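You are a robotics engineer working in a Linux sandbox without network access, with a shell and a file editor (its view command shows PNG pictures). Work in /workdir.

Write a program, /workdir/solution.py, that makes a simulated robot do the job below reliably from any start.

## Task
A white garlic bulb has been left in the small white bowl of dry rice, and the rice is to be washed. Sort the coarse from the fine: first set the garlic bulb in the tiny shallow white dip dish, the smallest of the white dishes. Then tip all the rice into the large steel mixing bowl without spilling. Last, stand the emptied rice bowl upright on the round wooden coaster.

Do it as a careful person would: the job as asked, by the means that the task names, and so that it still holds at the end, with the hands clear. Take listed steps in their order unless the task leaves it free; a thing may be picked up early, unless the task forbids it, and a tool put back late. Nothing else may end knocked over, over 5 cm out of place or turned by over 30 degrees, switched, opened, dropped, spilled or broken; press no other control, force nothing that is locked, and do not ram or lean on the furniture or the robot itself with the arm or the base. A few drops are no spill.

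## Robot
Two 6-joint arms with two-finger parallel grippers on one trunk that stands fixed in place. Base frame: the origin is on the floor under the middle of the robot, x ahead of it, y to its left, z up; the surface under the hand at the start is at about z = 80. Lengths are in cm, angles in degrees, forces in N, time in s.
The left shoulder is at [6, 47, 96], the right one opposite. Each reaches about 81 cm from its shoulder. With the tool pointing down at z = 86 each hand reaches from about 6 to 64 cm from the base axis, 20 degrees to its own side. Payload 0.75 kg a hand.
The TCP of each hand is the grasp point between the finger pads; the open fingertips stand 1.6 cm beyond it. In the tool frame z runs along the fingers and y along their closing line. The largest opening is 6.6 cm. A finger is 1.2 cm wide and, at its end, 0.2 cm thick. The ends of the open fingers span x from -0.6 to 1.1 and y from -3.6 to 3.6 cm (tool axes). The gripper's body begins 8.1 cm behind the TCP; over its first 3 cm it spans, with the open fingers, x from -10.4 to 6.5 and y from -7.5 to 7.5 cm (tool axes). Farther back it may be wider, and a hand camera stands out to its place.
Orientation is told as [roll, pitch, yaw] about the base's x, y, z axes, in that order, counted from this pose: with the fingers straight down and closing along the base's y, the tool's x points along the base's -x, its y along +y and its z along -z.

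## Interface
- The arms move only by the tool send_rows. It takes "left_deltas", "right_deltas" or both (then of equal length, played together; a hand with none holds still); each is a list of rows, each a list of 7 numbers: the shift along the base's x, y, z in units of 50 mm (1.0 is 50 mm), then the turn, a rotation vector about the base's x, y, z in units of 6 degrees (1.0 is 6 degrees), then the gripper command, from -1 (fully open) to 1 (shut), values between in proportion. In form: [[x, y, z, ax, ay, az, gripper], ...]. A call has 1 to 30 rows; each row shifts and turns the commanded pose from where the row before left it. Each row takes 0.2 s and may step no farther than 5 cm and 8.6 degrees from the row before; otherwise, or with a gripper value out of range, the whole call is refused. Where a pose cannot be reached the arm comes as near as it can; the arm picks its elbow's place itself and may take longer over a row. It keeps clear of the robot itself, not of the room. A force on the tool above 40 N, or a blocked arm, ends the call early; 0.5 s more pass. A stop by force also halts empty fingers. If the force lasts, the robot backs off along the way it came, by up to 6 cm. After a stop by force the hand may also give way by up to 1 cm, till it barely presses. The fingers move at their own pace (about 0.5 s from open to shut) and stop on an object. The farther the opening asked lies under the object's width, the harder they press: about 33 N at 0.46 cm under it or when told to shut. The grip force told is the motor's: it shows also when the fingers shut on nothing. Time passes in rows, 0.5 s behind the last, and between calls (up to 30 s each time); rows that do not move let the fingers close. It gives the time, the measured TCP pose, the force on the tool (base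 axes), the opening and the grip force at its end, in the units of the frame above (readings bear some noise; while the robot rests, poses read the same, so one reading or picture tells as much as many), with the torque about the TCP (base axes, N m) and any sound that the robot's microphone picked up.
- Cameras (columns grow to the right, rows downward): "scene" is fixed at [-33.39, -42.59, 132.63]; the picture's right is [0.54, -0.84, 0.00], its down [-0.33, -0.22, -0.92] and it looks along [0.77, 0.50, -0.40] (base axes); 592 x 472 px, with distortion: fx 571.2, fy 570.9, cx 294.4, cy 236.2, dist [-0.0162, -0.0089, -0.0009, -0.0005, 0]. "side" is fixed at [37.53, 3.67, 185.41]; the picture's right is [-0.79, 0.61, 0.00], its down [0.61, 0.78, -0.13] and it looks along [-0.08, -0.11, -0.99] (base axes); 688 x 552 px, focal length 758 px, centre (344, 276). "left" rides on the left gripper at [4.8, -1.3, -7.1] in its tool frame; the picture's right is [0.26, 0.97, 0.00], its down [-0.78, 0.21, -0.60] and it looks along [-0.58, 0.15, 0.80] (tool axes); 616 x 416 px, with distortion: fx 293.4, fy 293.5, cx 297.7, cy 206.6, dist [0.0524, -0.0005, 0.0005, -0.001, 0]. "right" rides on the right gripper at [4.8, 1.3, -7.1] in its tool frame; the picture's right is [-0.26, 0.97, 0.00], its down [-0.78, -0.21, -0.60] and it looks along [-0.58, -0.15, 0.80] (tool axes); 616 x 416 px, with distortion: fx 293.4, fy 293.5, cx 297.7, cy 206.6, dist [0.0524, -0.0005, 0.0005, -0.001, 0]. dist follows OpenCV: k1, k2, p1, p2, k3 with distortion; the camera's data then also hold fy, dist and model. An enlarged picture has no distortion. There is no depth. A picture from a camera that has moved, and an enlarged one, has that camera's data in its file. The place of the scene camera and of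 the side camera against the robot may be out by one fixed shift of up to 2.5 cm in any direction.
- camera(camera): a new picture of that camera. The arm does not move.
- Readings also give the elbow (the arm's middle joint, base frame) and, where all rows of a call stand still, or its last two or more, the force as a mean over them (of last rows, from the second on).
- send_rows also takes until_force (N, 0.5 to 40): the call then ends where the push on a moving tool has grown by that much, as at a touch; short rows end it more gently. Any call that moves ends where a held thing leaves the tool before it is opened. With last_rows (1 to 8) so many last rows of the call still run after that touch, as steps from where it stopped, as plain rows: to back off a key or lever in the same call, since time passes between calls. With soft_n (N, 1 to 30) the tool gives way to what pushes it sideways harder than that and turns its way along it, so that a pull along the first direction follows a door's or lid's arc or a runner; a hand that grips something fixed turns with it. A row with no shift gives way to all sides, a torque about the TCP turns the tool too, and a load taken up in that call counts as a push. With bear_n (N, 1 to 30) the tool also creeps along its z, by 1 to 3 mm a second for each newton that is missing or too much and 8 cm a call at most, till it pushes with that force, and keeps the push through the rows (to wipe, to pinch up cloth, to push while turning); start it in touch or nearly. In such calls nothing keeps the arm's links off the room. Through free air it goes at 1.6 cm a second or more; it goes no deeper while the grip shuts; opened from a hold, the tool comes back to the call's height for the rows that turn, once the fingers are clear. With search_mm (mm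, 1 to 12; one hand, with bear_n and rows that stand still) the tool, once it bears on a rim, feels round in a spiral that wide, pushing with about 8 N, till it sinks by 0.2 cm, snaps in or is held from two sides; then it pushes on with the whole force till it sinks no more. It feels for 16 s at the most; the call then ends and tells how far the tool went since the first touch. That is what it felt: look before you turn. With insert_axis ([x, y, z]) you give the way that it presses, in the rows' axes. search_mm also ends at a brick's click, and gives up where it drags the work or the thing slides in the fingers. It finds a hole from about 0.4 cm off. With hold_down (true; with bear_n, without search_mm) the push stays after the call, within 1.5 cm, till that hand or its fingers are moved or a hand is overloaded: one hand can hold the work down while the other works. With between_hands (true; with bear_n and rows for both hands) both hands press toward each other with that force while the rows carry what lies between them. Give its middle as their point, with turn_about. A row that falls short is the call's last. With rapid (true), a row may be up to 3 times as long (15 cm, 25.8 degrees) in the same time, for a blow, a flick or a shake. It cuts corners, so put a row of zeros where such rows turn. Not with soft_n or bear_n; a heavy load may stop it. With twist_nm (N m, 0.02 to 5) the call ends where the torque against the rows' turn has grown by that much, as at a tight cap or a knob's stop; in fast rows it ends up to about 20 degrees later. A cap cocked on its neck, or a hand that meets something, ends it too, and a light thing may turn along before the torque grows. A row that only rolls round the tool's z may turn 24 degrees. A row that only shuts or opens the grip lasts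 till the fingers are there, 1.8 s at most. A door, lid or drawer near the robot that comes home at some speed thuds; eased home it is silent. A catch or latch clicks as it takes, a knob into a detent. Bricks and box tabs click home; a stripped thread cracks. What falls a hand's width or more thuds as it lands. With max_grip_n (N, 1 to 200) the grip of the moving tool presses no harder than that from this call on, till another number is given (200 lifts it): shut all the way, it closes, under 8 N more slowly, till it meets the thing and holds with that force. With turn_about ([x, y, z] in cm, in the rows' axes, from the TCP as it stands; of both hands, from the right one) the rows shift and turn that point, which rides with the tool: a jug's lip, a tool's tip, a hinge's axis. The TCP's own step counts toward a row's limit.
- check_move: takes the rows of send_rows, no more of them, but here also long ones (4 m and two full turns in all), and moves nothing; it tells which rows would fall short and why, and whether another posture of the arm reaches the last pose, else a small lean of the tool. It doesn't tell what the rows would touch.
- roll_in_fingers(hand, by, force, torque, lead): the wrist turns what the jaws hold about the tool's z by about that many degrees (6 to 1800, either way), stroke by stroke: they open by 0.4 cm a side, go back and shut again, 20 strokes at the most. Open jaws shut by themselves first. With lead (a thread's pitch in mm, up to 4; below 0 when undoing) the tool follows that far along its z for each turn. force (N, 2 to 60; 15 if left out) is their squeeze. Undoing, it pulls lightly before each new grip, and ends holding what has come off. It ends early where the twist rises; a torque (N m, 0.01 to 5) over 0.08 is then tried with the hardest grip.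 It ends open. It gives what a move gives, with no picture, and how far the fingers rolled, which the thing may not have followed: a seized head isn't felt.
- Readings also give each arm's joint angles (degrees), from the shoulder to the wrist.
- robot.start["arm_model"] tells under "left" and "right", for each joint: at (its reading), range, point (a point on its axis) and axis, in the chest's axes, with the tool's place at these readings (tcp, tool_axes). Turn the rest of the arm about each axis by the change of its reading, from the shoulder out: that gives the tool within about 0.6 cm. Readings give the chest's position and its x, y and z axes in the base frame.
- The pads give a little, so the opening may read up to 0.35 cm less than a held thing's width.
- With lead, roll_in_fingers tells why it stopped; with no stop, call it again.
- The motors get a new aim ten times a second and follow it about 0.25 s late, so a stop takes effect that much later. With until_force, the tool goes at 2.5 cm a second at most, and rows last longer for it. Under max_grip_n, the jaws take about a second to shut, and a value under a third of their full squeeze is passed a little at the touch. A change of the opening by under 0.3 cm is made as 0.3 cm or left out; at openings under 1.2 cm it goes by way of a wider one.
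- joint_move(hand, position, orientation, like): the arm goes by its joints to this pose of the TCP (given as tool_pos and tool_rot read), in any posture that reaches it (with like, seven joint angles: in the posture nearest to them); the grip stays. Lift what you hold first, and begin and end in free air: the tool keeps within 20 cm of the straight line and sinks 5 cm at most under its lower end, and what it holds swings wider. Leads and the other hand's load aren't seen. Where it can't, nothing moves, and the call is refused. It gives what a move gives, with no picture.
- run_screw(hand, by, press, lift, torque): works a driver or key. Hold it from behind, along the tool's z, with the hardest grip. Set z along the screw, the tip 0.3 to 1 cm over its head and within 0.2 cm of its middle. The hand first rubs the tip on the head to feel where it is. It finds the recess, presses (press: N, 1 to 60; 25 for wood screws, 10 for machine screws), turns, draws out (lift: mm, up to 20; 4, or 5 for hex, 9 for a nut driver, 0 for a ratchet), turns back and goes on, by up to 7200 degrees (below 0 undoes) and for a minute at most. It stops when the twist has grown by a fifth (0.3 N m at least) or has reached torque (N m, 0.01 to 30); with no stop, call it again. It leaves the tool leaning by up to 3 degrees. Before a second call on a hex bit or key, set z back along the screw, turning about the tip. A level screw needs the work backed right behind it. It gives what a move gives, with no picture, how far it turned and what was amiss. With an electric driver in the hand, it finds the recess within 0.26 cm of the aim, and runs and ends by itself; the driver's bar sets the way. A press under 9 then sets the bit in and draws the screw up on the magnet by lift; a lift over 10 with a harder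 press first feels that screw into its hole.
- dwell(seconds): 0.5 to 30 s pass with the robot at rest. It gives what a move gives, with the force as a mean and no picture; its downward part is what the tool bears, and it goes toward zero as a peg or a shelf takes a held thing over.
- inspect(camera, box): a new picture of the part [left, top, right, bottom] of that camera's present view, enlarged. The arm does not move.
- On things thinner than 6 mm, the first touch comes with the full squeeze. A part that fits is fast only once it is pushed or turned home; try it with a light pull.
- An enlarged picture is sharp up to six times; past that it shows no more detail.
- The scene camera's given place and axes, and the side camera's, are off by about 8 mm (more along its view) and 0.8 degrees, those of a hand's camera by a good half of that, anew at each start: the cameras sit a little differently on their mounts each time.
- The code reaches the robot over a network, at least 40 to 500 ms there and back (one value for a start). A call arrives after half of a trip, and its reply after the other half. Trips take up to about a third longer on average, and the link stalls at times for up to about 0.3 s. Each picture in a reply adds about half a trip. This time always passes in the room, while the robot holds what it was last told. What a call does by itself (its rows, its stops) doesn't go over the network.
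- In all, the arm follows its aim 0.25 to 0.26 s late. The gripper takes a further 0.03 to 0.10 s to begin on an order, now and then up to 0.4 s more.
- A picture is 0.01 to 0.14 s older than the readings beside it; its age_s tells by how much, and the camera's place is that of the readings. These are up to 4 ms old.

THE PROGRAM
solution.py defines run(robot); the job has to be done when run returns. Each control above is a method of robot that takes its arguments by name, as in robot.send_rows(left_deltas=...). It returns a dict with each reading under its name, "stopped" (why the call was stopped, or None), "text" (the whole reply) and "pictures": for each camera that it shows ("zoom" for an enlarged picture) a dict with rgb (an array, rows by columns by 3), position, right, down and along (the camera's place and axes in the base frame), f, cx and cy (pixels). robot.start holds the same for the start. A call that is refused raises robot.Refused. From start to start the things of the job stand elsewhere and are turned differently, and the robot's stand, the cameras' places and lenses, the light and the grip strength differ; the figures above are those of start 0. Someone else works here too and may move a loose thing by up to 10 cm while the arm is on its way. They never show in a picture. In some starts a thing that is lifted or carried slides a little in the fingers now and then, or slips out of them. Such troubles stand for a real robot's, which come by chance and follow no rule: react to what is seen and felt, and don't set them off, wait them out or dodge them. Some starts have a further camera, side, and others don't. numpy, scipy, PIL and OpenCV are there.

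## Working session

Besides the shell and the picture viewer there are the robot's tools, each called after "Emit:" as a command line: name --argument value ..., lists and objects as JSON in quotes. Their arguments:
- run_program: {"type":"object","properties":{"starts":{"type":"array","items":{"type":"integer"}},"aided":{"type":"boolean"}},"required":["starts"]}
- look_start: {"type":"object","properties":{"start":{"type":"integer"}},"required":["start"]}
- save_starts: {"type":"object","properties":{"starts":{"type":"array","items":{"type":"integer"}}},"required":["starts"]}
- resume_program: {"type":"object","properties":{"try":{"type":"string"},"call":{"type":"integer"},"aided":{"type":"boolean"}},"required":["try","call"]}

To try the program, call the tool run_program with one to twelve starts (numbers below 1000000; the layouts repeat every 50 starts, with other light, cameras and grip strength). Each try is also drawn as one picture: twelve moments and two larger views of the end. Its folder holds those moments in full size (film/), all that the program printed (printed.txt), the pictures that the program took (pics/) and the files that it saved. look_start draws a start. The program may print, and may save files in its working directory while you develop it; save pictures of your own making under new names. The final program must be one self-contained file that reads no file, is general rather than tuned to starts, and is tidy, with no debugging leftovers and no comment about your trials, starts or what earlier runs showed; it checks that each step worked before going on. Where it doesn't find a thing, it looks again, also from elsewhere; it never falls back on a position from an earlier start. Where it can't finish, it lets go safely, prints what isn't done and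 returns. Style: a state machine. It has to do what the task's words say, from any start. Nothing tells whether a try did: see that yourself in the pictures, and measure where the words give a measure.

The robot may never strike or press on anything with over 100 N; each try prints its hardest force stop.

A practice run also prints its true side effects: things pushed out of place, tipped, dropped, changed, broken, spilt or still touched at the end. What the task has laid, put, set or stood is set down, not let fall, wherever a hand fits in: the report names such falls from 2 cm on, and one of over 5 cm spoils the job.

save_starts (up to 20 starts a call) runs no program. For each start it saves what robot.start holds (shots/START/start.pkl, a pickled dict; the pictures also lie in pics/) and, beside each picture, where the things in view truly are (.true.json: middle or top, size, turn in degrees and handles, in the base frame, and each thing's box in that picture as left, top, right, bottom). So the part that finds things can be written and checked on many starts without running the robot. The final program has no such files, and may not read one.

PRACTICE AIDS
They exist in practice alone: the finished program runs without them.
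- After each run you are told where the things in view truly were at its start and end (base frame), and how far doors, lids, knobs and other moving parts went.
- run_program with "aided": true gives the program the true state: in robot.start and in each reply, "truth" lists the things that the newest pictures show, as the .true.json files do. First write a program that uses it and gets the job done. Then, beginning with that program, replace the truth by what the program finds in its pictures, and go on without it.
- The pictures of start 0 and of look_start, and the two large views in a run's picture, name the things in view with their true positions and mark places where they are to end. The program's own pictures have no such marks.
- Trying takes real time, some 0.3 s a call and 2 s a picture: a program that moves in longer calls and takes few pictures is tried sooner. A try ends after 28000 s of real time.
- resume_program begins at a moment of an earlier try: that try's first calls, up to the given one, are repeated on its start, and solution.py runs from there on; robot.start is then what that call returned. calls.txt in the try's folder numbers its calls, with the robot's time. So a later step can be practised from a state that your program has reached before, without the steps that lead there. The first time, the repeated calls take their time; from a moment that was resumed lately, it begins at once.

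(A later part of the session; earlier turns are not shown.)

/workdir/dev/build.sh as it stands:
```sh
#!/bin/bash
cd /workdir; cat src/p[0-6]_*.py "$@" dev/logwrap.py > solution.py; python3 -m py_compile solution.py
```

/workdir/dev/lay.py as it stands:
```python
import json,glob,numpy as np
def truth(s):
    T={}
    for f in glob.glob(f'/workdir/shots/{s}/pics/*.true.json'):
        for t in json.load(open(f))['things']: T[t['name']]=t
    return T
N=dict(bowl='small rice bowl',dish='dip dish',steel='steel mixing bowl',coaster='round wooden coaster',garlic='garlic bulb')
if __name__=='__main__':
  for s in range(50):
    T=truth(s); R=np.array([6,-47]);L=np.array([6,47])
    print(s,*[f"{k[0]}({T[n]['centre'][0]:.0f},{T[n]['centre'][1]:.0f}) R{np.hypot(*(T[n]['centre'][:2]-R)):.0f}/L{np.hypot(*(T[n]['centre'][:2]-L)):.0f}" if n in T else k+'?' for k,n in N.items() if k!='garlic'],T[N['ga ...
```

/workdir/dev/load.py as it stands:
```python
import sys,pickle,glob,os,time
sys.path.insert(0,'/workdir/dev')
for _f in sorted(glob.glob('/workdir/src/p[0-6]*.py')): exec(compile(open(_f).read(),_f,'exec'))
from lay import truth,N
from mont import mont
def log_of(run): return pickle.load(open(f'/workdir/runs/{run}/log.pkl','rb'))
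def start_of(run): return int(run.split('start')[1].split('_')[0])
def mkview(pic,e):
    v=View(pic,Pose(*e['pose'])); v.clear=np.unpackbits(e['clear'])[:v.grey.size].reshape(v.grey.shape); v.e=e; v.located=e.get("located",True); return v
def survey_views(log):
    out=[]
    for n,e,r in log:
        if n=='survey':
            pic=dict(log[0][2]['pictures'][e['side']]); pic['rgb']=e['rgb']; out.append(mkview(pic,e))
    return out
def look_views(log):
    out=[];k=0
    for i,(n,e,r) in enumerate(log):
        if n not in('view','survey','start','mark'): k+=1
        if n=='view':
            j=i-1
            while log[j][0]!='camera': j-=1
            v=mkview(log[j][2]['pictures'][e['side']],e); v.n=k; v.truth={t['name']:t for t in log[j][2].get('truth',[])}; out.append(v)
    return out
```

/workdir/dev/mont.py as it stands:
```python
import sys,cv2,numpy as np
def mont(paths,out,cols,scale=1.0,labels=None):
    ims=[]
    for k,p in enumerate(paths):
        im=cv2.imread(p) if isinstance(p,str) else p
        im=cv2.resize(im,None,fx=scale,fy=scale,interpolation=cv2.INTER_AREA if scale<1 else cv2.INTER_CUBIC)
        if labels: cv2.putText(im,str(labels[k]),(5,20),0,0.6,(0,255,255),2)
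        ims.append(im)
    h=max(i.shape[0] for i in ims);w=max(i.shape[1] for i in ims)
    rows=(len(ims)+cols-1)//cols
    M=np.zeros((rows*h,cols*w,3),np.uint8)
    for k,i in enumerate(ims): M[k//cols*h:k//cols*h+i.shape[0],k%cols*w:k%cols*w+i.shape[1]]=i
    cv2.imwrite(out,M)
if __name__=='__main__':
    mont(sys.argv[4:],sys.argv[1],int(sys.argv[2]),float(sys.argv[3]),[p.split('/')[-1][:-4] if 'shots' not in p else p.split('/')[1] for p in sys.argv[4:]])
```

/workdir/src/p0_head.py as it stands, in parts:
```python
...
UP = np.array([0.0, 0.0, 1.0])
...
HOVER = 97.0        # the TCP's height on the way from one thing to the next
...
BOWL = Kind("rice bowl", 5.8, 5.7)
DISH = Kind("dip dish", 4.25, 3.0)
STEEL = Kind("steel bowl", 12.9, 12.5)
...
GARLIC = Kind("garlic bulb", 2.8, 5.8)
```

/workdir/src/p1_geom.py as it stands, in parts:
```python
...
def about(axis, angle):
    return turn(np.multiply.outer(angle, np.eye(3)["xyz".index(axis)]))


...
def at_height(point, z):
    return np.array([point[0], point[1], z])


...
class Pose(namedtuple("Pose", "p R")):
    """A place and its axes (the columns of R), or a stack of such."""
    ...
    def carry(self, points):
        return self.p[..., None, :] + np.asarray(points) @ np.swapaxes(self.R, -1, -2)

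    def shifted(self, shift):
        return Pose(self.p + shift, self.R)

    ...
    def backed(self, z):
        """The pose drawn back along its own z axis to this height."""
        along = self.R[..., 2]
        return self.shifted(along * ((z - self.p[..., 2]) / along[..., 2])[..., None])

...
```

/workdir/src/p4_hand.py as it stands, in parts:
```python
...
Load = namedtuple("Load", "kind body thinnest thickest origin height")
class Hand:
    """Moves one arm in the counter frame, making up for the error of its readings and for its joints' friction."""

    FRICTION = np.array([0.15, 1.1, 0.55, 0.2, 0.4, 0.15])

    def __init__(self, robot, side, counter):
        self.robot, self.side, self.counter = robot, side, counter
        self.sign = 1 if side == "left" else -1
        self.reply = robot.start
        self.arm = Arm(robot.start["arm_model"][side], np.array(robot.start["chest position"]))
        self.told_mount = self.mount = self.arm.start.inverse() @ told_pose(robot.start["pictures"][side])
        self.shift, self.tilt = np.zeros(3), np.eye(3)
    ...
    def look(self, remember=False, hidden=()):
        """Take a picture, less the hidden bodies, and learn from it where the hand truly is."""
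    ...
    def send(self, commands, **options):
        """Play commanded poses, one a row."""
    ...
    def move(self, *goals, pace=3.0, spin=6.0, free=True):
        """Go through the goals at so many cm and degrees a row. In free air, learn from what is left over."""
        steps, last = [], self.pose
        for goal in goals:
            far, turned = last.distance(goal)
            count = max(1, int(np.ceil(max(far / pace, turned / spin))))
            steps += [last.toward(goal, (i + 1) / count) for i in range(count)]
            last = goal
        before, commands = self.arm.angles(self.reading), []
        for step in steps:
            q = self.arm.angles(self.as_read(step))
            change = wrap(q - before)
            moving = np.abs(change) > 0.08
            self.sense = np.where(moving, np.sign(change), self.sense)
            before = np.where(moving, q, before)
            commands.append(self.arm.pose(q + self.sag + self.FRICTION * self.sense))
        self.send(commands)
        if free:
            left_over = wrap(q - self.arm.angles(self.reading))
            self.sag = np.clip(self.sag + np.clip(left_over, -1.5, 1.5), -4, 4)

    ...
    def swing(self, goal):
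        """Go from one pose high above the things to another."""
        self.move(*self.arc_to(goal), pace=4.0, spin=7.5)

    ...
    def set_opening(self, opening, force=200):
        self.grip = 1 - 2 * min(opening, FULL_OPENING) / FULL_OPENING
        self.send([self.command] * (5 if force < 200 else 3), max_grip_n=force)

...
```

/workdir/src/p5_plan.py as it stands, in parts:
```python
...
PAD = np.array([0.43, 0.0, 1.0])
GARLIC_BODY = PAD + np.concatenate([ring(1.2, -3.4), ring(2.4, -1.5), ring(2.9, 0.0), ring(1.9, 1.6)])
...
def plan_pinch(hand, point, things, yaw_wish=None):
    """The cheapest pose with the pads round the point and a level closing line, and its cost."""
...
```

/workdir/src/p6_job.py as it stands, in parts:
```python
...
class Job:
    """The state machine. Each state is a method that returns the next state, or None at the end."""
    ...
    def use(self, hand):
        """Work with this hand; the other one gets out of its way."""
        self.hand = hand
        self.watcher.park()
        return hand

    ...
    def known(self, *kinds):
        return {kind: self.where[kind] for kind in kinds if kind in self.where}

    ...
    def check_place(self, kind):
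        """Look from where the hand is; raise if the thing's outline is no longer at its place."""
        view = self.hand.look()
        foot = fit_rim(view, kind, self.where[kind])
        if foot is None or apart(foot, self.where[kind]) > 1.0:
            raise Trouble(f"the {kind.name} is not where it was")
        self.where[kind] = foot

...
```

```bash
cd /workdir && python3 - <<'E'
def sub(path, old, new):
    s=open(path).read(); assert s.count(old)==1,(path,old); open(path,'w').write(s.replace(old,new))
sub('src/p4_hand.py','FRICTION = np.array([0.15, 1.1, 0.55, 0.2, 0.4, 0.15])','FRICTION = np.array([0.15, 0.9, 0.25, 0.1, 0.15, 0.1])\n    SETTLING_ROWS = 4')
sub('src/p4_hand.py','        self.send(commands)\n','        self.send(commands + commands[-1:] * self.SETTLING_ROWS)\n')
E
cat > dev/x7.py <<'E'

def _tg(self):
    hand=self.use(self.hands[0]); g=self.where[BOWL]
    cost,pose=plan_pinch(hand,at_height(g,TIP+0.6),self.known(STEEL))
    hand.set_opening(PRE)
    hand.swing(pose.backed(HOVER)); hand.look(); hand.move(pose.backed(89),pace=1.5); self.check_place(BOWL)
    pose=pose.shifted((self.where[BOWL]-g)*[1,1,0])
    def tr():
        t=[t for t in hand.reply['truth'] if t['name']=='garlic bulb']; return (t[0]['centre'],t[0]['tilt']) if t else None
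    hand.move(pose.shifted(UP*1.6),pace=0.7); o1=hand.pose.p-pose.p
    hand.move(pose,pace=0.4); o2=hand.pose.p-pose.p; w0=hand.opening; t0=tr()
    hand.set_opening(0.0,force=15); hand.load=Load(GARLIC,GARLIC_BODY,3.5,6.3,pose,90.5)
    up=pose.shifted(UP*3.5)
    hand.move(up,pace=0.7); hand.look(); t1=tr()
    if SHAKE:
        c=up.carry([PAD])[0]
        for a in (30,-30,0):
            R=up.R@about('y',a); hand.move(Pose(c-R@PAD,R),spin=8)
        hand.look()
    hand.move(pose.shifted(UP*6.5)); t2=tr()
    print('off',o1.round(2),o2.round(2),'w',w0,hand.opening,t0,t1,t2)
    cost,p2=plan_pinch(hand,at_height(self.where[DISH],TIP+0.45),self.known(STEEL,BOWL)); d=self.where[DISH]
    hand.move(p2.shifted(UP*6.5),pace=1.5); self.check_place(DISH); p2=p2.shifted((self.where[DISH]-d)*[1,1,0])
    hand.move(p2.shifted(UP*1.2),pace=1); hand.move(p2,pace=0.4); t3=tr(); o3=hand.pose.p-p2.p
    hand.set_opening(hand.opening+0.7); self.robot.dwell(seconds=1); hand.send([hand.command]); t4=tr()
    hand.move(p2.shifted(UP*0.1)); hand.set_opening(0,force=15); hand.move(p2.shifted(UP*6),pace=0.7)
    hand.move(p2.shifted(UP*7+p2.R[:,0]*-2.0)); hand.look()
    print(o3.round(2),t3,t4)
    self.to_do=[]
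    return None
Job.take_garlic=_tg
_sv=Job.survey
def _sv2(self):
    global TIP,PRE,SHAKE
    k=int(self.robot.start['pictures']['scene']['rgb'].sum())%1
    TIP,PRE,SHAKE=VARIANT
    return _sv(self)
Job.survey=_sv2
E
echo "VARIANT=(82.6,5.7,True)" > /tmp/v.py; dev/build.sh dev/x7.py /tmp/v.py
```

```text
(no output)
```

Emit:
run_program --starts '[1,2,9]' --aided true

```text
start 1: the program ran to its end; ended at 83 s after 45 calls; force stops 0; side effects: garlic is still touched; picture: runs/012_start1/film.png
truly, at the start (base frame, cm): garlic bulb middle [40.0, -22.0, 83.3], turned -90.0 degrees; dip dish middle [32.1, -8.3, 81.5], turned 70.0 degrees; small rice bowl middle [40.0, -22.0, 82.8], turned -90.0 degrees; steel mixing bowl middle [38.0, 16.0, 86.2], turned -90.0 degrees; round wooden coaster middle [47.0, -10.0, 80.7], turned -90.0 degrees; scrap of leek skin middle [24.0, 62.3, 80.1], turned -85.0 degrees; leek middle [51.1, 58.6, 82.9], turned -90.0 degrees; bamboo chopping board middle [40.4, 64.5, 80.9], turned -90.0 degrees
truly, at the end (base frame, cm): garlic bulb middle [33.9, -7.4, 90.7], turned -103.0 degrees; dip dish middle [32.1, -8.3, 81.5], turned 70.0 degrees; small rice bowl middle [40.0, -22.0, 82.8], turned -90.0 degrees; steel mixing bowl middle [38.0, 16.0, 86.2], turned -90.0 degrees; round wooden coaster middle [47.0, -10.0, 80.7], turned -90.0 degrees; tomato middle [55.2, -1.2, 82.6]; tomato middle [55.6, 8.7, 82.6]; kitchen scale tare button middle [57.8, 16.4, 81.9], slid to -0.0 (shut 0.0, open 0.2); top drawer middle [46.8, 17.8, 67.8], slid to 0.0 (shut 0.0, open 47.5); induction plate heat dial middle [56.4, -36.0, 83.7], turned to 210.0 degrees (shut 210.0, open 0.0); measuring jug middle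 [70.5, 0.5, 87.2], turned 110.0 degrees; bamboo chopping board middle [40.4, 64.5, 80.9], turned -90.0 degrees; leek middle [51.1, 58.6, 82.9], turned -90.0 degrees; kitchen scale middle [66.0, 22.5, 80.9], turned -86.0 degrees
truly, parts that move: induction plate heat dial turns from 210 (shut) to 0 (open) degrees: 210 at the start, 210 to 210 on the way, 210 at the end; kitchen scale tare button slides from 0 (shut) to 2 (open) mm: -0 at the start, -0 to -0 on the way, -0 at the end; top drawer slides from 0 (shut) to 475 (open) mm: 0 at the start, 0 to 0 on the way, 0 at the end; second drawer slides from 0 (shut) to 475 (open) mm: 0 at the start, 0 to 0 on the way, 0 at the end
off [-0.03  0.03  1.64] [ 0.01 -0.09  0.06] w 5.7 5.28 ([40.0, -22.0, 83.4], 6) ([39.9, -22.0, 86.3], 7) ([40.0, -21.9, 89.5], 7)
[0.17 0.07 0.3 ] ([32.3, -8.1, 83.5], 7) ([32.2, -8.2, 83.4], 0)
Done.

start 2: the program ran to its end; ended at 85 s after 45 calls; force stops 0; side effects: garlic is still touched; picture: runs/012_start2/film.png
truly, at the start (base frame, cm): garlic bulb middle [40.0, -22.0, 83.3], turned -90.0 degrees; dip dish middle [31.9, -9.3, 81.5], turned -169.0 degrees; small rice bowl middle [40.0, -22.0, 82.8], turned -90.0 degrees; steel mixing bowl middle [33.7, 17.0, 86.2], turned 174.0 degrees; round wooden coaster middle [47.0, -10.0, 80.7], turned -90.0 degrees; scrap of leek skin middle [24.0, 62.3, 80.1], turned -85.0 degrees; leek middle [51.1, 58.6, 82.9], turned -90.0 degrees; bamboo chopping board middle [40.4, 64.5, 80.9], turned -90.0 degrees
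truly, at the end (base frame, cm): garlic bulb middle [33.3, -6.5, 90.3], turned 166.0 degrees; dip dish middle [31.9, -9.3, 81.5], turned -169.0 degrees; small rice bowl middle [40.0, -22.0, 82.8], turned -90.0 degrees; steel mixing bowl middle [33.7, 17.0, 86.2], turned 174.0 degrees; round wooden coaster middle [47.0, -10.0, 80.7], turned -90.0 degrees; tomato middle [55.2, -1.2, 82.6]; tomato middle [55.6, 8.7, 82.6]; kitchen scale tare button middle [57.8, 16.4, 81.9], slid to -0.0 (shut 0.0, open 0.2); top drawer middle [46.8, 17.8, 67.8], slid to 0.0 (shut 0.0, open 47.5); induction plate heat dial middle [56.4, -36.0, 83.7], turned to 210.0 degrees (shut 210.0, open 0.0); measuring jug middle [70.5, 0.5, 87.2], turned 110.0 degrees; bamboo chopping board middle [40.4, 64.5, 80.9], turned -90.0 degrees; leek middle [51.1, 58.6, 82.9], turned -90.0 degrees
truly, parts that move: induction plate heat dial turns from 210 (shut) to 0 (open) degrees: 210 at the start, 210 to 210 on the way, 210 at the end; dial turns from 0 (shut) to 355 (open) degrees: 0 at the start, 0 to 0 on the way, 0 at the end; pepper mill's head turns from 0 (shut) to 360 (open) degrees: 0 at the start, 0 to 0 on the way, 0 at the end; kitchen scale tare button slides from 0 (shut) to 2 (open) mm: -0 at the start, -0 to -0 on the way, -0 at the end; top drawer slides from 0 (shut) to 475 (open) mm: 0 at the start, 0 to 0 on the way, 0 at the end; second drawer slides from 0 (shut) to 475 (open) mm: 0 at the start, 0 to 0 on the way, 0 at the end
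off [-0.08  0.09  1.61] [-0.02 -0.08 -0.2 ] w 5.7 5.36 ([40.1, -22.0, 83.5], 2) ([40.2, -22.0, 87.1], 1) ([40.3, -21.9, 89.9], 2)
[0.16 0.06 0.16] ([32.4, -9.0, 83.6], 1) ([32.0, -8.1, 83.2], 113)
Done.

start 9: the program ran to its end; ended at 87 s after 45 calls; force stops 0; side effects: garlic is still touched; picture: runs/012_start9/film.png
truly, at the start (base frame, cm): garlic bulb middle [45.0, -17.0, 83.3], turned -90.0 degrees; dip dish middle [36.4, -3.0, 81.5], turned -144.0 degrees; small rice bowl middle [45.0, -17.0, 82.8], turned -90.0 degrees; steel mixing bowl middle [43.0, 21.0, 86.2], turned -90.0 degrees; round wooden coaster middle [52.0, -5.0, 80.7], turned -90.0 degrees; scrap of leek skin middle [29.0, 67.3, 80.1], turned -85.0 degrees
truly, at the end (base frame, cm): garlic bulb middle [39.0, -1.6, 91.1], turned -98.0 degrees; dip dish middle [36.4, -3.0, 81.5], turned -145.0 degrees; small rice bowl middle [45.0, -17.0, 82.8], turned -90.0 degrees; steel mixing bowl middle [43.0, 21.0, 86.2], turned -90.0 degrees; round wooden coaster middle [52.0, -5.0, 80.7], turned -90.0 degrees; tomato middle [60.2, 3.8, 82.6]; tomato middle [60.6, 13.7, 82.6]; kitchen scale tare button middle [62.8, 21.4, 81.9], slid to -0.0 (shut 0.0, open 0.2); top drawer middle [51.8, 22.8, 67.8], slid to 0.0 (shut 0.0, open 47.5); induction plate heat dial middle [61.4, -31.0, 83.7], turned to 210.0 degrees (shut 210.0, open 0.0); measuring jug middle [75.5, 5.5, 87.2], turned 110.0 degrees; bamboo chopping board middle [45.4, 69.5, 80.9], turned -90.0 degrees; leek middle [56.1, 63.6, 82.9], turned -90.0 degrees; kitchen scale middle [71.0, 27.5, 80.9], turned -86.0 degrees
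truly, parts that move: induction plate heat dial turns from 210 (shut) to 0 (open) degrees: 210 at the start, 210 to 210 on the way, 210 at the end; kitchen scale tare button slides from 0 (shut) to 2 (open) mm: -0 at the start, -0 to -0 on the way, -0 at the end; top drawer slides from 0 (shut) to 475 (open) mm: 0 at the start, 0 to 0 on the way, 0 at the end; second drawer slides from 0 (shut) to 475 (open) mm: 0 at the start, 0 to 0 on the way, 0 at the end
off [-0.05  0.02  1.59] [-0.02 -0.22 -0.01] w 5.7 5.19 ([45.1, -16.9, 83.5], 10) ([45.1, -16.4, 86.5], 14) ([45.4, -16.6, 89.5], 14)
[0.18 0.18 0.44] ([36.9, -2.4, 83.7], 14) ([36.9, -2.8, 83.4], 0)
Done.
```

```bash
cd /workdir && cat > dev/t_x7.py <<'E'
from load import *
ims=[];lab=[]
for run in sys.argv[1:]:
    V=look_views(log_of(run))
    for v in V[-4:]:
        im=v.rgb[0:270,130:500].astype(np.uint8)
        ims.append(cv2.resize(im,None,fx=1.25,fy=1.25,interpolation=cv2.INTER_CUBIC)[...,::-1].copy()); lab.append(f"{run[9:]} {v.n}")
mont(ims,'/tmp/m.png',4,1,lab)
E
python3 dev/t_x7.py 012_start1 012_start2 012_start9; sed -n '/check_place dip/,$p' runs/012_start2/notes.txt | cut -c1-150
```

```text
     check_place dip dish [31.92 -9.16 80.  ]
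  #36 70.50 r 10 [32.09, -9.11, 85.39] [2.3, 0.9, 46.5] F [-4.2, -5.6, 2.0] w 5.36 13.90 
       truth g[32.2, -9.0, 84.5] t1 f81.9
  #37 72.60 r 7 [32.29, -9.16, 84.46] [2.3, 0.7, 45.6] F [2.3, 3.9, 4.6] w 5.36 13.90 
       truth g[32.4, -9.0, 83.6] t1 f81.0
  #38 74.00 r 3 [32.33, -9.23, 84.42] [2.1, 0.7, 45.7] F [2.3, 4.2, 3.5] w 6.08 0.10 
       truth g[32.5, -8.0, 83.2] t115 f78.8
       truth g[32.0, -8.2, 83.1] t112 f78.5
  #40 76.50 r 1 [32.3, -9.27, 84.38] [2.1, 0.8, 45.7] F [0.3, 1.8, 3.2] w 6.08 0.00 
  #41 78.10 r 5 [32.0, -9.25, 84.27] [2.1, 1.3, 46.4] F [-1.3, -2.1, 2.5] w 6.08 0.00 
  #42 80.10 r 5 [31.97, -9.25, 84.23] [2.1, 1.3, 46.9] F [3.0, 5.2, 5.0] w 4.90 13.40 
  #43 83.30 r 13 [32.15, -9.34, 90.0] [1.9, 1.3, 46.3] F [-0.8, -0.8, -8.8] w 4.86 12.10 
       truth g[32.0, -8.2, 88.8] t112 f84.1
  #44 85.00 r 5 [33.4, -7.71, 91.53] [2.3, 0.6, 46.0] F [-11.9, -16.0, -2.4] w 4.86 12.60 
       truth g[33.2, -6.6, 90.3] t111 f85.7
  #45 look r True tool [33.47 -7.31 91.23] shift [ 0.07  0.4  -0.3 ] tilt [-0.78 -2.36  3.69]
cpu 8.31
```

View /tmp/m.png

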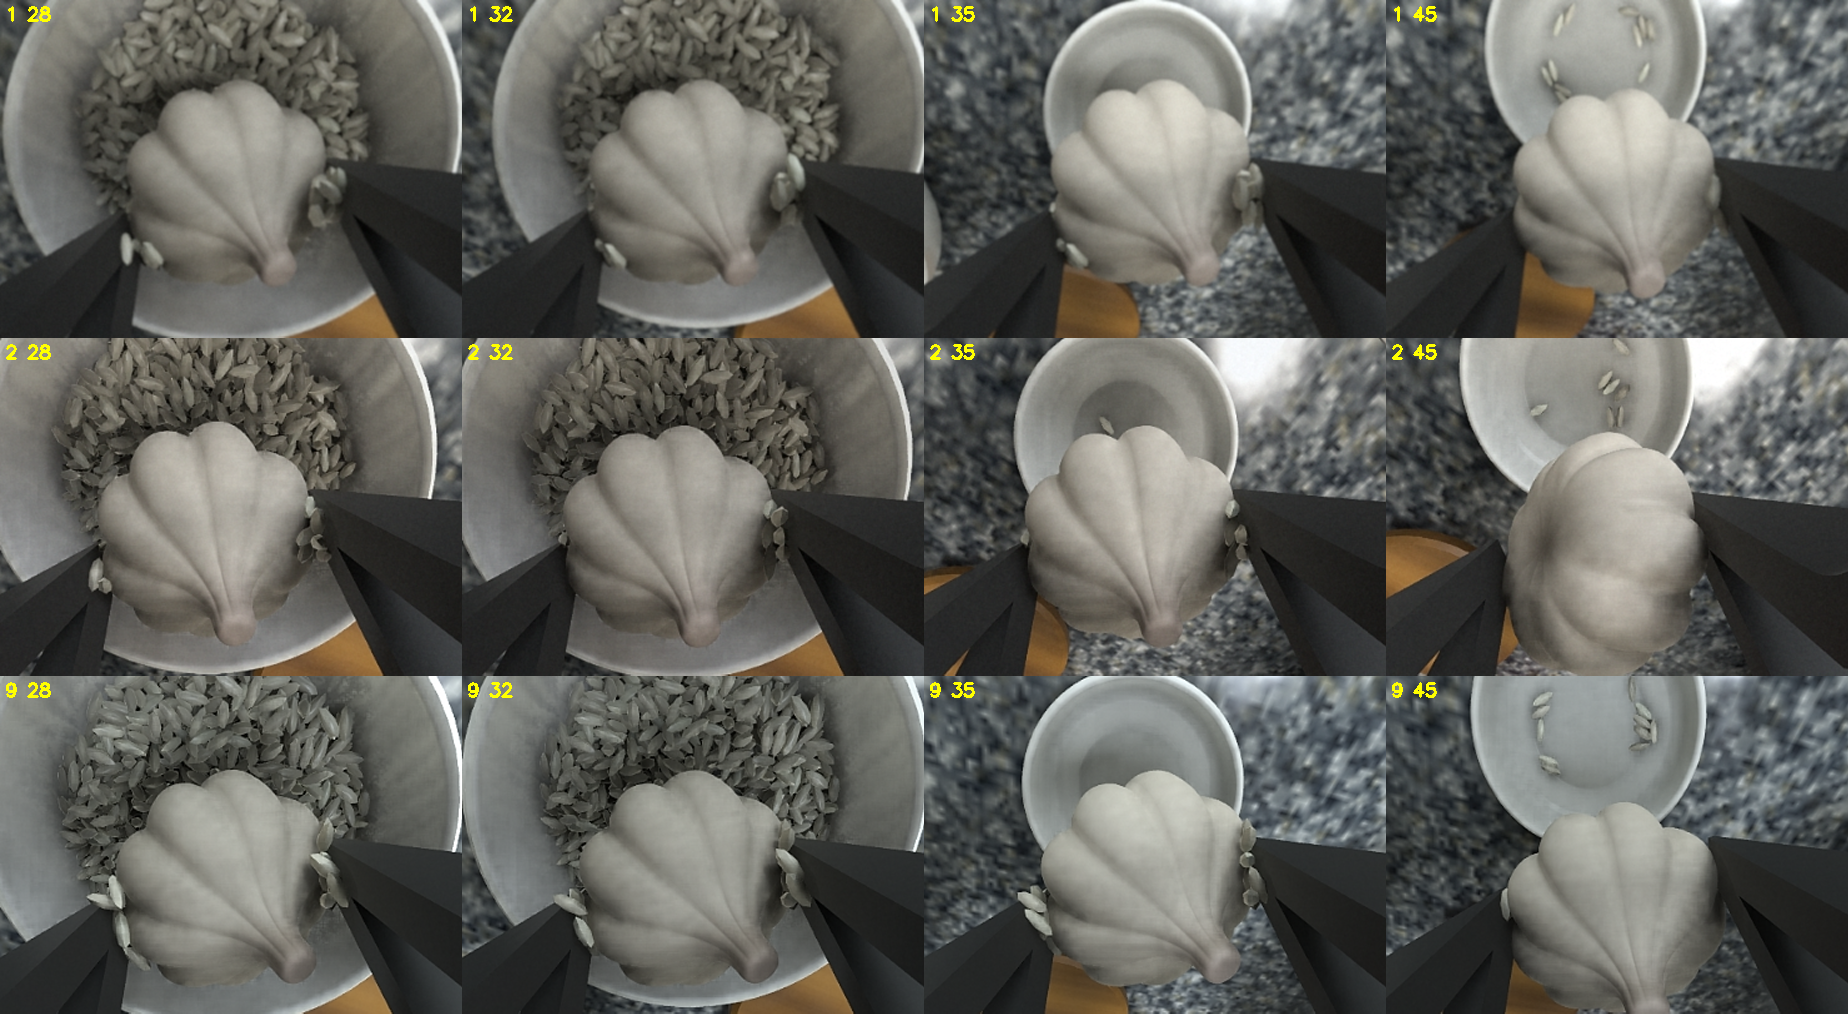

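```bash
cd /workdir && python3 - <<'E'
s=open('dev/x7.py').read()
a=s.index('    if SHAKE:'); b=s.index('    hand.move(pose.shifted(UP*6.5))')
s=s[:a]+'''    hand.move(pose.shifted(UP*SHAKE),pace=0.5); ta=tr(); oa=hand.pose.p-pose.p
    hand.set_opening(hand.opening+0.7); tb=tr(); hand.send([hand.command]*2); tc=tr()
    hand.set_opening(0.0,force=15); td=tr(); print('regrip',oa.round(2),ta,tb,tc,td,hand.opening)
    hand.move(pose.shifted(UP*3.5),pace=0.7); hand.look()
'''+s[b:]
s=s.replace("TIP+0.45","TIP+0.9")
open('dev/x7.py','w').write(s)
E
echo "VARIANT=(82.5,5.9,1.2)" > /tmp/v.py; dev/build.sh dev/x7.py /tmp/v.py
```

```text
(no output)
```

Emit:
run_program --starts '[1,2,9]' --aided true

```text
start 1: the program ran to its end; ended at 85 s after 47 calls; force stops 0; side effects: garlic is still touched; picture: runs/013_start1/film.png
truly, at the start (base frame, cm): garlic bulb middle [40.0, -22.0, 83.3], turned -90.0 degrees; dip dish middle [32.1, -8.3, 81.5], turned 70.0 degrees; small rice bowl middle [40.0, -22.0, 82.8], turned -90.0 degrees; steel mixing bowl middle [38.0, 16.0, 86.2], turned -90.0 degrees; round wooden coaster middle [47.0, -10.0, 80.7], turned -90.0 degrees; scrap of leek skin middle [24.0, 62.3, 80.1], turned -85.0 degrees; leek middle [51.1, 58.6, 82.9], turned -90.0 degrees; bamboo chopping board middle [40.4, 64.5, 80.9], turned -90.0 degrees
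truly, at the end (base frame, cm): garlic bulb middle [34.3, -7.2, 91.1], turned -102.0 degrees; dip dish middle [32.1, -8.3, 81.5], turned 70.0 degrees; small rice bowl middle [40.0, -22.0, 82.8], turned -90.0 degrees; steel mixing bowl middle [38.0, 16.0, 86.2], turned -90.0 degrees; round wooden coaster middle [47.0, -10.0, 80.7], turned -90.0 degrees; tomato middle [55.2, -1.2, 82.6]; tomato middle [55.6, 8.7, 82.6]; kitchen scale tare button middle [57.8, 16.4, 81.9], slid to -0.0 (shut 0.0, open 0.2); top drawer middle [46.8, 17.8, 67.8], slid to 0.0 (shut 0.0, open 47.5); induction plate heat dial middle [56.4, -36.0, 83.7], turned to 210.0 degrees (shut 210.0, open 0.0); measuring jug middle [70.5, 0.5, 87.2], turned 110.0 degrees; bamboo chopping board middle [40.4, 64.5, 80.9], turned -90.0 degrees; leek middle [51.1, 58.6, 82.9], turned -90.0 degrees; kitchen scale middle [66.0, 22.5, 80.9], turned -86.0 degrees
truly, parts that move: induction plate heat dial turns from 210 (shut) to 0 (open) degrees: 210 at the start, 210 to 210 on the way, 210 at the end; kitchen scale tare button slides from 0 (shut) to 2 (open) mm: -0 at the start, -0 to -0 on the way, -0 at the end; top drawer slides from 0 (shut) to 475 (open) mm: 0 at the start, 0 to 0 on the way, 0 at the end; second drawer slides from 0 (shut) to 475 (open) mm: 0 at the start, 0 to 0 on the way, 0 at the end
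regrip [0.03 0.06 1.69] ([40.0, -21.8, 84.8], 7) ([40.0, -22.1, 84.3], 5) ([40.0, -22.1, 84.3], 5) ([40.0, -21.8, 84.0], 6) 4.98
off [-0.    0.06  1.62] [ 0.03 -0.06  0.07] w 5.91 4.83 ([40.0, -22.0, 83.5], 2) ([39.9, -21.9, 86.1], 7) ([40.1, -21.7, 89.1], 9)
[0.19 0.2  0.65] ([32.4, -7.8, 83.5], 8) ([32.5, -8.2, 83.4], 0)
Done.

start 2: the program ran to its end; ended at 275 s after 155 calls; force stops 0; side effects: none; picture: runs/013_start2/film.png
truly, at the start (base frame, cm): garlic bulb middle [40.0, -22.0, 83.3], turned -90.0 degrees; dip dish middle [31.9, -9.3, 81.5], turned -169.0 degrees; small rice bowl middle [40.0, -22.0, 82.8], turned -90.0 degrees; steel mixing bowl middle [33.7, 17.0, 86.2], turned 174.0 degrees; round wooden coaster middle [47.0, -10.0, 80.7], turned -90.0 degrees; scrap of leek skin middle [24.0, 62.3, 80.1], turned -85.0 degrees; leek middle [51.1, 58.6, 82.9], turned -90.0 degrees; bamboo chopping board middle [40.4, 64.5, 80.9], turned -90.0 degrees
truly, at the end (base frame, cm): garlic bulb middle [40.3, -21.9, 83.9], turned -97.0 degrees; dip dish middle [31.9, -9.3, 81.5], turned -169.0 degrees; small rice bowl middle [40.0, -22.0, 82.8], turned -90.0 degrees; steel mixing bowl middle [33.7, 17.0, 86.2], turned 174.0 degrees; round wooden coaster middle [47.0, -10.0, 80.7], turned -90.0 degrees; bamboo chopping board middle [40.4, 64.5, 80.9], turned -90.0 degrees; leek middle [51.1, 58.6, 82.9], turned -90.0 degrees; dial middle [55.0, -61.0, 84.8], turned to 0.0 degrees (shut 0.0, open 355.0); ginger root middle [53.5, -53.0, 81.1], turned -10.0 degrees; pepper mill's head middle [65.0, -65.0, 94.7], turned to 0.0 degrees (shut 0.0, open 360.0); kitchen timer middle [55.0, -61.0, 81.7], turned -100.0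 degrees; induction plate heat dial middle [56.4, -36.0, 83.7], turned to 210.0 degrees (shut 210.0, open 0.0)
truly, parts that move: induction plate heat dial turns from 210 (shut) to 0 (open) degrees: 210 at the start, 210 to 210 on the way, 210 at the end; dial turns from 0 (shut) to 355 (open) degrees: 0 at the start, 0 to 0 on the way, 0 at the end; pepper mill's head turns from 0 (shut) to 360 (open) degrees: 0 at the start, 0 to 0 on the way, 0 at the end; kitchen scale tare button slides from 0 (shut) to 2 (open) mm: -0 at the start, -0 to -0 on the way, -0 at the end; top drawer slides from 0 (shut) to 475 (open) mm: 0 at the start, 0 to 0 on the way, 0 at the end
regrip [0.03 0.28 1.45] ([40.0, -21.8, 84.9], 2) ([40.0, -22.0, 84.3], 7) ([40.0, -22.0, 84.3], 7) ([40.0, -22.0, 83.5], 10) 3.84
take_garlic: the right arm fell short: stopped in row 4 (right hand): the held thing left the tool; the commanded pose is now the measured one
regrip [0.15 0.18 1.47] ([40.3, -21.9, 85.4], 8) ([40.1, -22.1, 84.0], 13) ([40.1, -22.1, 84.0], 13) ([40.2, -22.0, 83.5], 9) 3.91
take_garlic: the right arm fell short: stopped in row 5 (right hand): the held thing left the tool; the commanded pose is now the measured one
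regrip [0.16 0.23 1.58] ([40.3, -21.9, 85.5], 10) ([40.1, -22.1, 84.0], 15) ([40.1, -22.1, 84.0], 15) ([40.3, -22.0, 83.5], 9) 3.84
take_garlic: the right arm fell short: stopped in row 7 (right hand): the held thing left the tool; the commanded pose is now the measured one
regrip [0.09 0.24 1.66] ([40.3, -21.8, 85.6], 10) ([40.2, -22.0, 84.0], 15) ([40.2, -22.0, 84.0], 15) ([40.3, -21.9, 83.5], 11) 3.69
take_garlic: the right arm fell short: stopped in row 7 (right hand): the held thing left the tool; the commanded pose is now the measured one
regrip [0.13 0.08 1.55] ([40.4, -21.9, 85.4], 9) ([40.2, -21.9, 83.9], 9) ([40.2, -21.9, 83.9], 9) ([40.4, -22.0, 83.5], 8) 3.8
take_garlic: the right arm fell short: stopped in row 5 (right hand): the held thing left the tool; the commanded pose is now the measured one
regrip [0.04 0.15 1.48] ([40.4, -21.7, 85.3], 8) ([40.3, -22.0, 83.9], 10) ([40.3, -22.0, 83.9], 10) ([40.3, -21.9, 83.5], 9) 3.84
take_garlic: the right arm fell short: stopped in row 5 (right hand): the held thing left the tool; the commanded pose is now the measured one
Giving up: seek_garlic keeps failing
Not done: set the garlic in the dip dish; tip the rice into the steel bowl; stand the rice bowl on the coaster

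start 9: the program ran to its end; ended at 279 s after 157 calls; force stops 0; side effects: something was spilt; picture: runs/013_start9/film.png
truly, at the start (base frame, cm): garlic bulb middle [45.0, -17.0, 83.3], turned -90.0 degrees; dip dish middle [36.4, -3.0, 81.5], turned -144.0 degrees; small rice bowl middle [45.0, -17.0, 82.8], turned -90.0 degrees; steel mixing bowl middle [43.0, 21.0, 86.2], turned -90.0 degrees; round wooden coaster middle [52.0, -5.0, 80.7], turned -90.0 degrees; scrap of leek skin middle [29.0, 67.3, 80.1], turned -85.0 degrees
truly, at the end (base frame, cm): garlic bulb middle [47.0, -16.0, 84.0], turned -30.0 degrees; dip dish middle [36.4, -3.0, 81.5], turned -145.0 degrees; small rice bowl middle [46.5, -16.5, 82.8], turned -47.0 degrees; steel mixing bowl middle [43.0, 21.0, 86.2], turned -90.0 degrees; round wooden coaster middle [52.0, -5.0, 80.7], turned -90.0 degrees; bamboo chopping board middle [45.4, 69.5, 80.9], turned -90.0 degrees; leek middle [56.1, 63.6, 82.9], turned -90.0 degrees; dial middle [60.0, -56.0, 84.8], turned to 0.0 degrees (shut 0.0, open 355.0)
truly, parts that move: induction plate heat dial turns from 210 (shut) to 0 (open) degrees: 210 at the start, 210 to 210 on the way, 210 at the end; kitchen scale tare button slides from 0 (shut) to 2 (open) mm: -0 at the start, -0 to -0 on the way, -0 at the end; top drawer slides from 0 (shut) to 475 (open) mm: 0 at the start, 0 to 0 on the way, 0 at the end; dial turns from 0 (shut) to 355 (open) degrees: 0 at the start, 0 to 0 on the way, 0 at the end
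regrip [ 0.22 -0.01  1.76] ([45.2, -17.0, 85.1], 2) ([45.0, -17.0, 84.3], 4) ([45.0, -17.0, 84.3], 4) ([45.3, -17.2, 83.5], 8) 3.35
take_garlic: the right arm fell short: stopped in row 3 (right hand): the held thing left the tool; the commanded pose is now the measured one
regrip [0.16 0.11 1.96] ([47.3, -14.9, 86.2], 26) ([46.6, -15.6, 84.2], 7) ([46.6, -15.6, 84.2], 7) ([46.5, -15.7, 83.6], 9) 3.37
take_garlic: the right arm fell short: stopped in row 7 (right hand): the held thing left the tool; the commanded pose is now the measured one
regrip [-0.12 -0.01  1.66] ([46.6, -16.1, 85.6], 8) ([46.5, -15.9, 84.1], 5) ([46.5, -15.9, 84.1], 5) ([46.9, -16.2, 83.7], 7) 4.11
take_garlic: the right arm fell short: stopped in row 7 (right hand): the held thing left the tool; the commanded pose is now the measured one
regrip [0.14 0.02 1.84] ([47.1, -16.0, 86.0], 8) ([46.7, -16.0, 84.1], 16) ([46.7, -16.0, 84.1], 16) ([47.1, -16.2, 83.6], 8) 2.69
take_garlic: the right arm fell short: stopped in row 6 (right hand): the held thing left the tool; the commanded pose is now the measured one
regrip [ 0.23 -0.13  1.91] ([47.0, -16.3, 85.8], 13) ([46.8, -16.1, 84.1], 14) ([46.8, -16.1, 84.1], 14) ([47.3, -16.2, 83.6], 7) 3.7
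take_garlic: the right arm fell short: stopped in row 1 (right hand): the held thing left the tool; the commanded pose is now the measured one
regrip [0.09 0.11 1.67] ([47.0, -16.0, 85.8], 11) ([46.8, -16.1, 84.1], 14) ([46.8, -16.1, 84.1], 14) ([47.3, -15.9, 83.6], 7) 3.77
take_garlic: the right arm fell short: stopped in row 7 (right hand): the held thing left the tool; the commanded pose is now the measured one
Giving up: seek_garlic keeps failing
Not done: set the garlic in the dip dish; tip the rice into the steel bowl; stand the rice bowl on the coaster
```

```bash
cd /workdir && python3 dev/t_x7.py 013_start1 013_start2 013_start9
```

```text
(no output)
```

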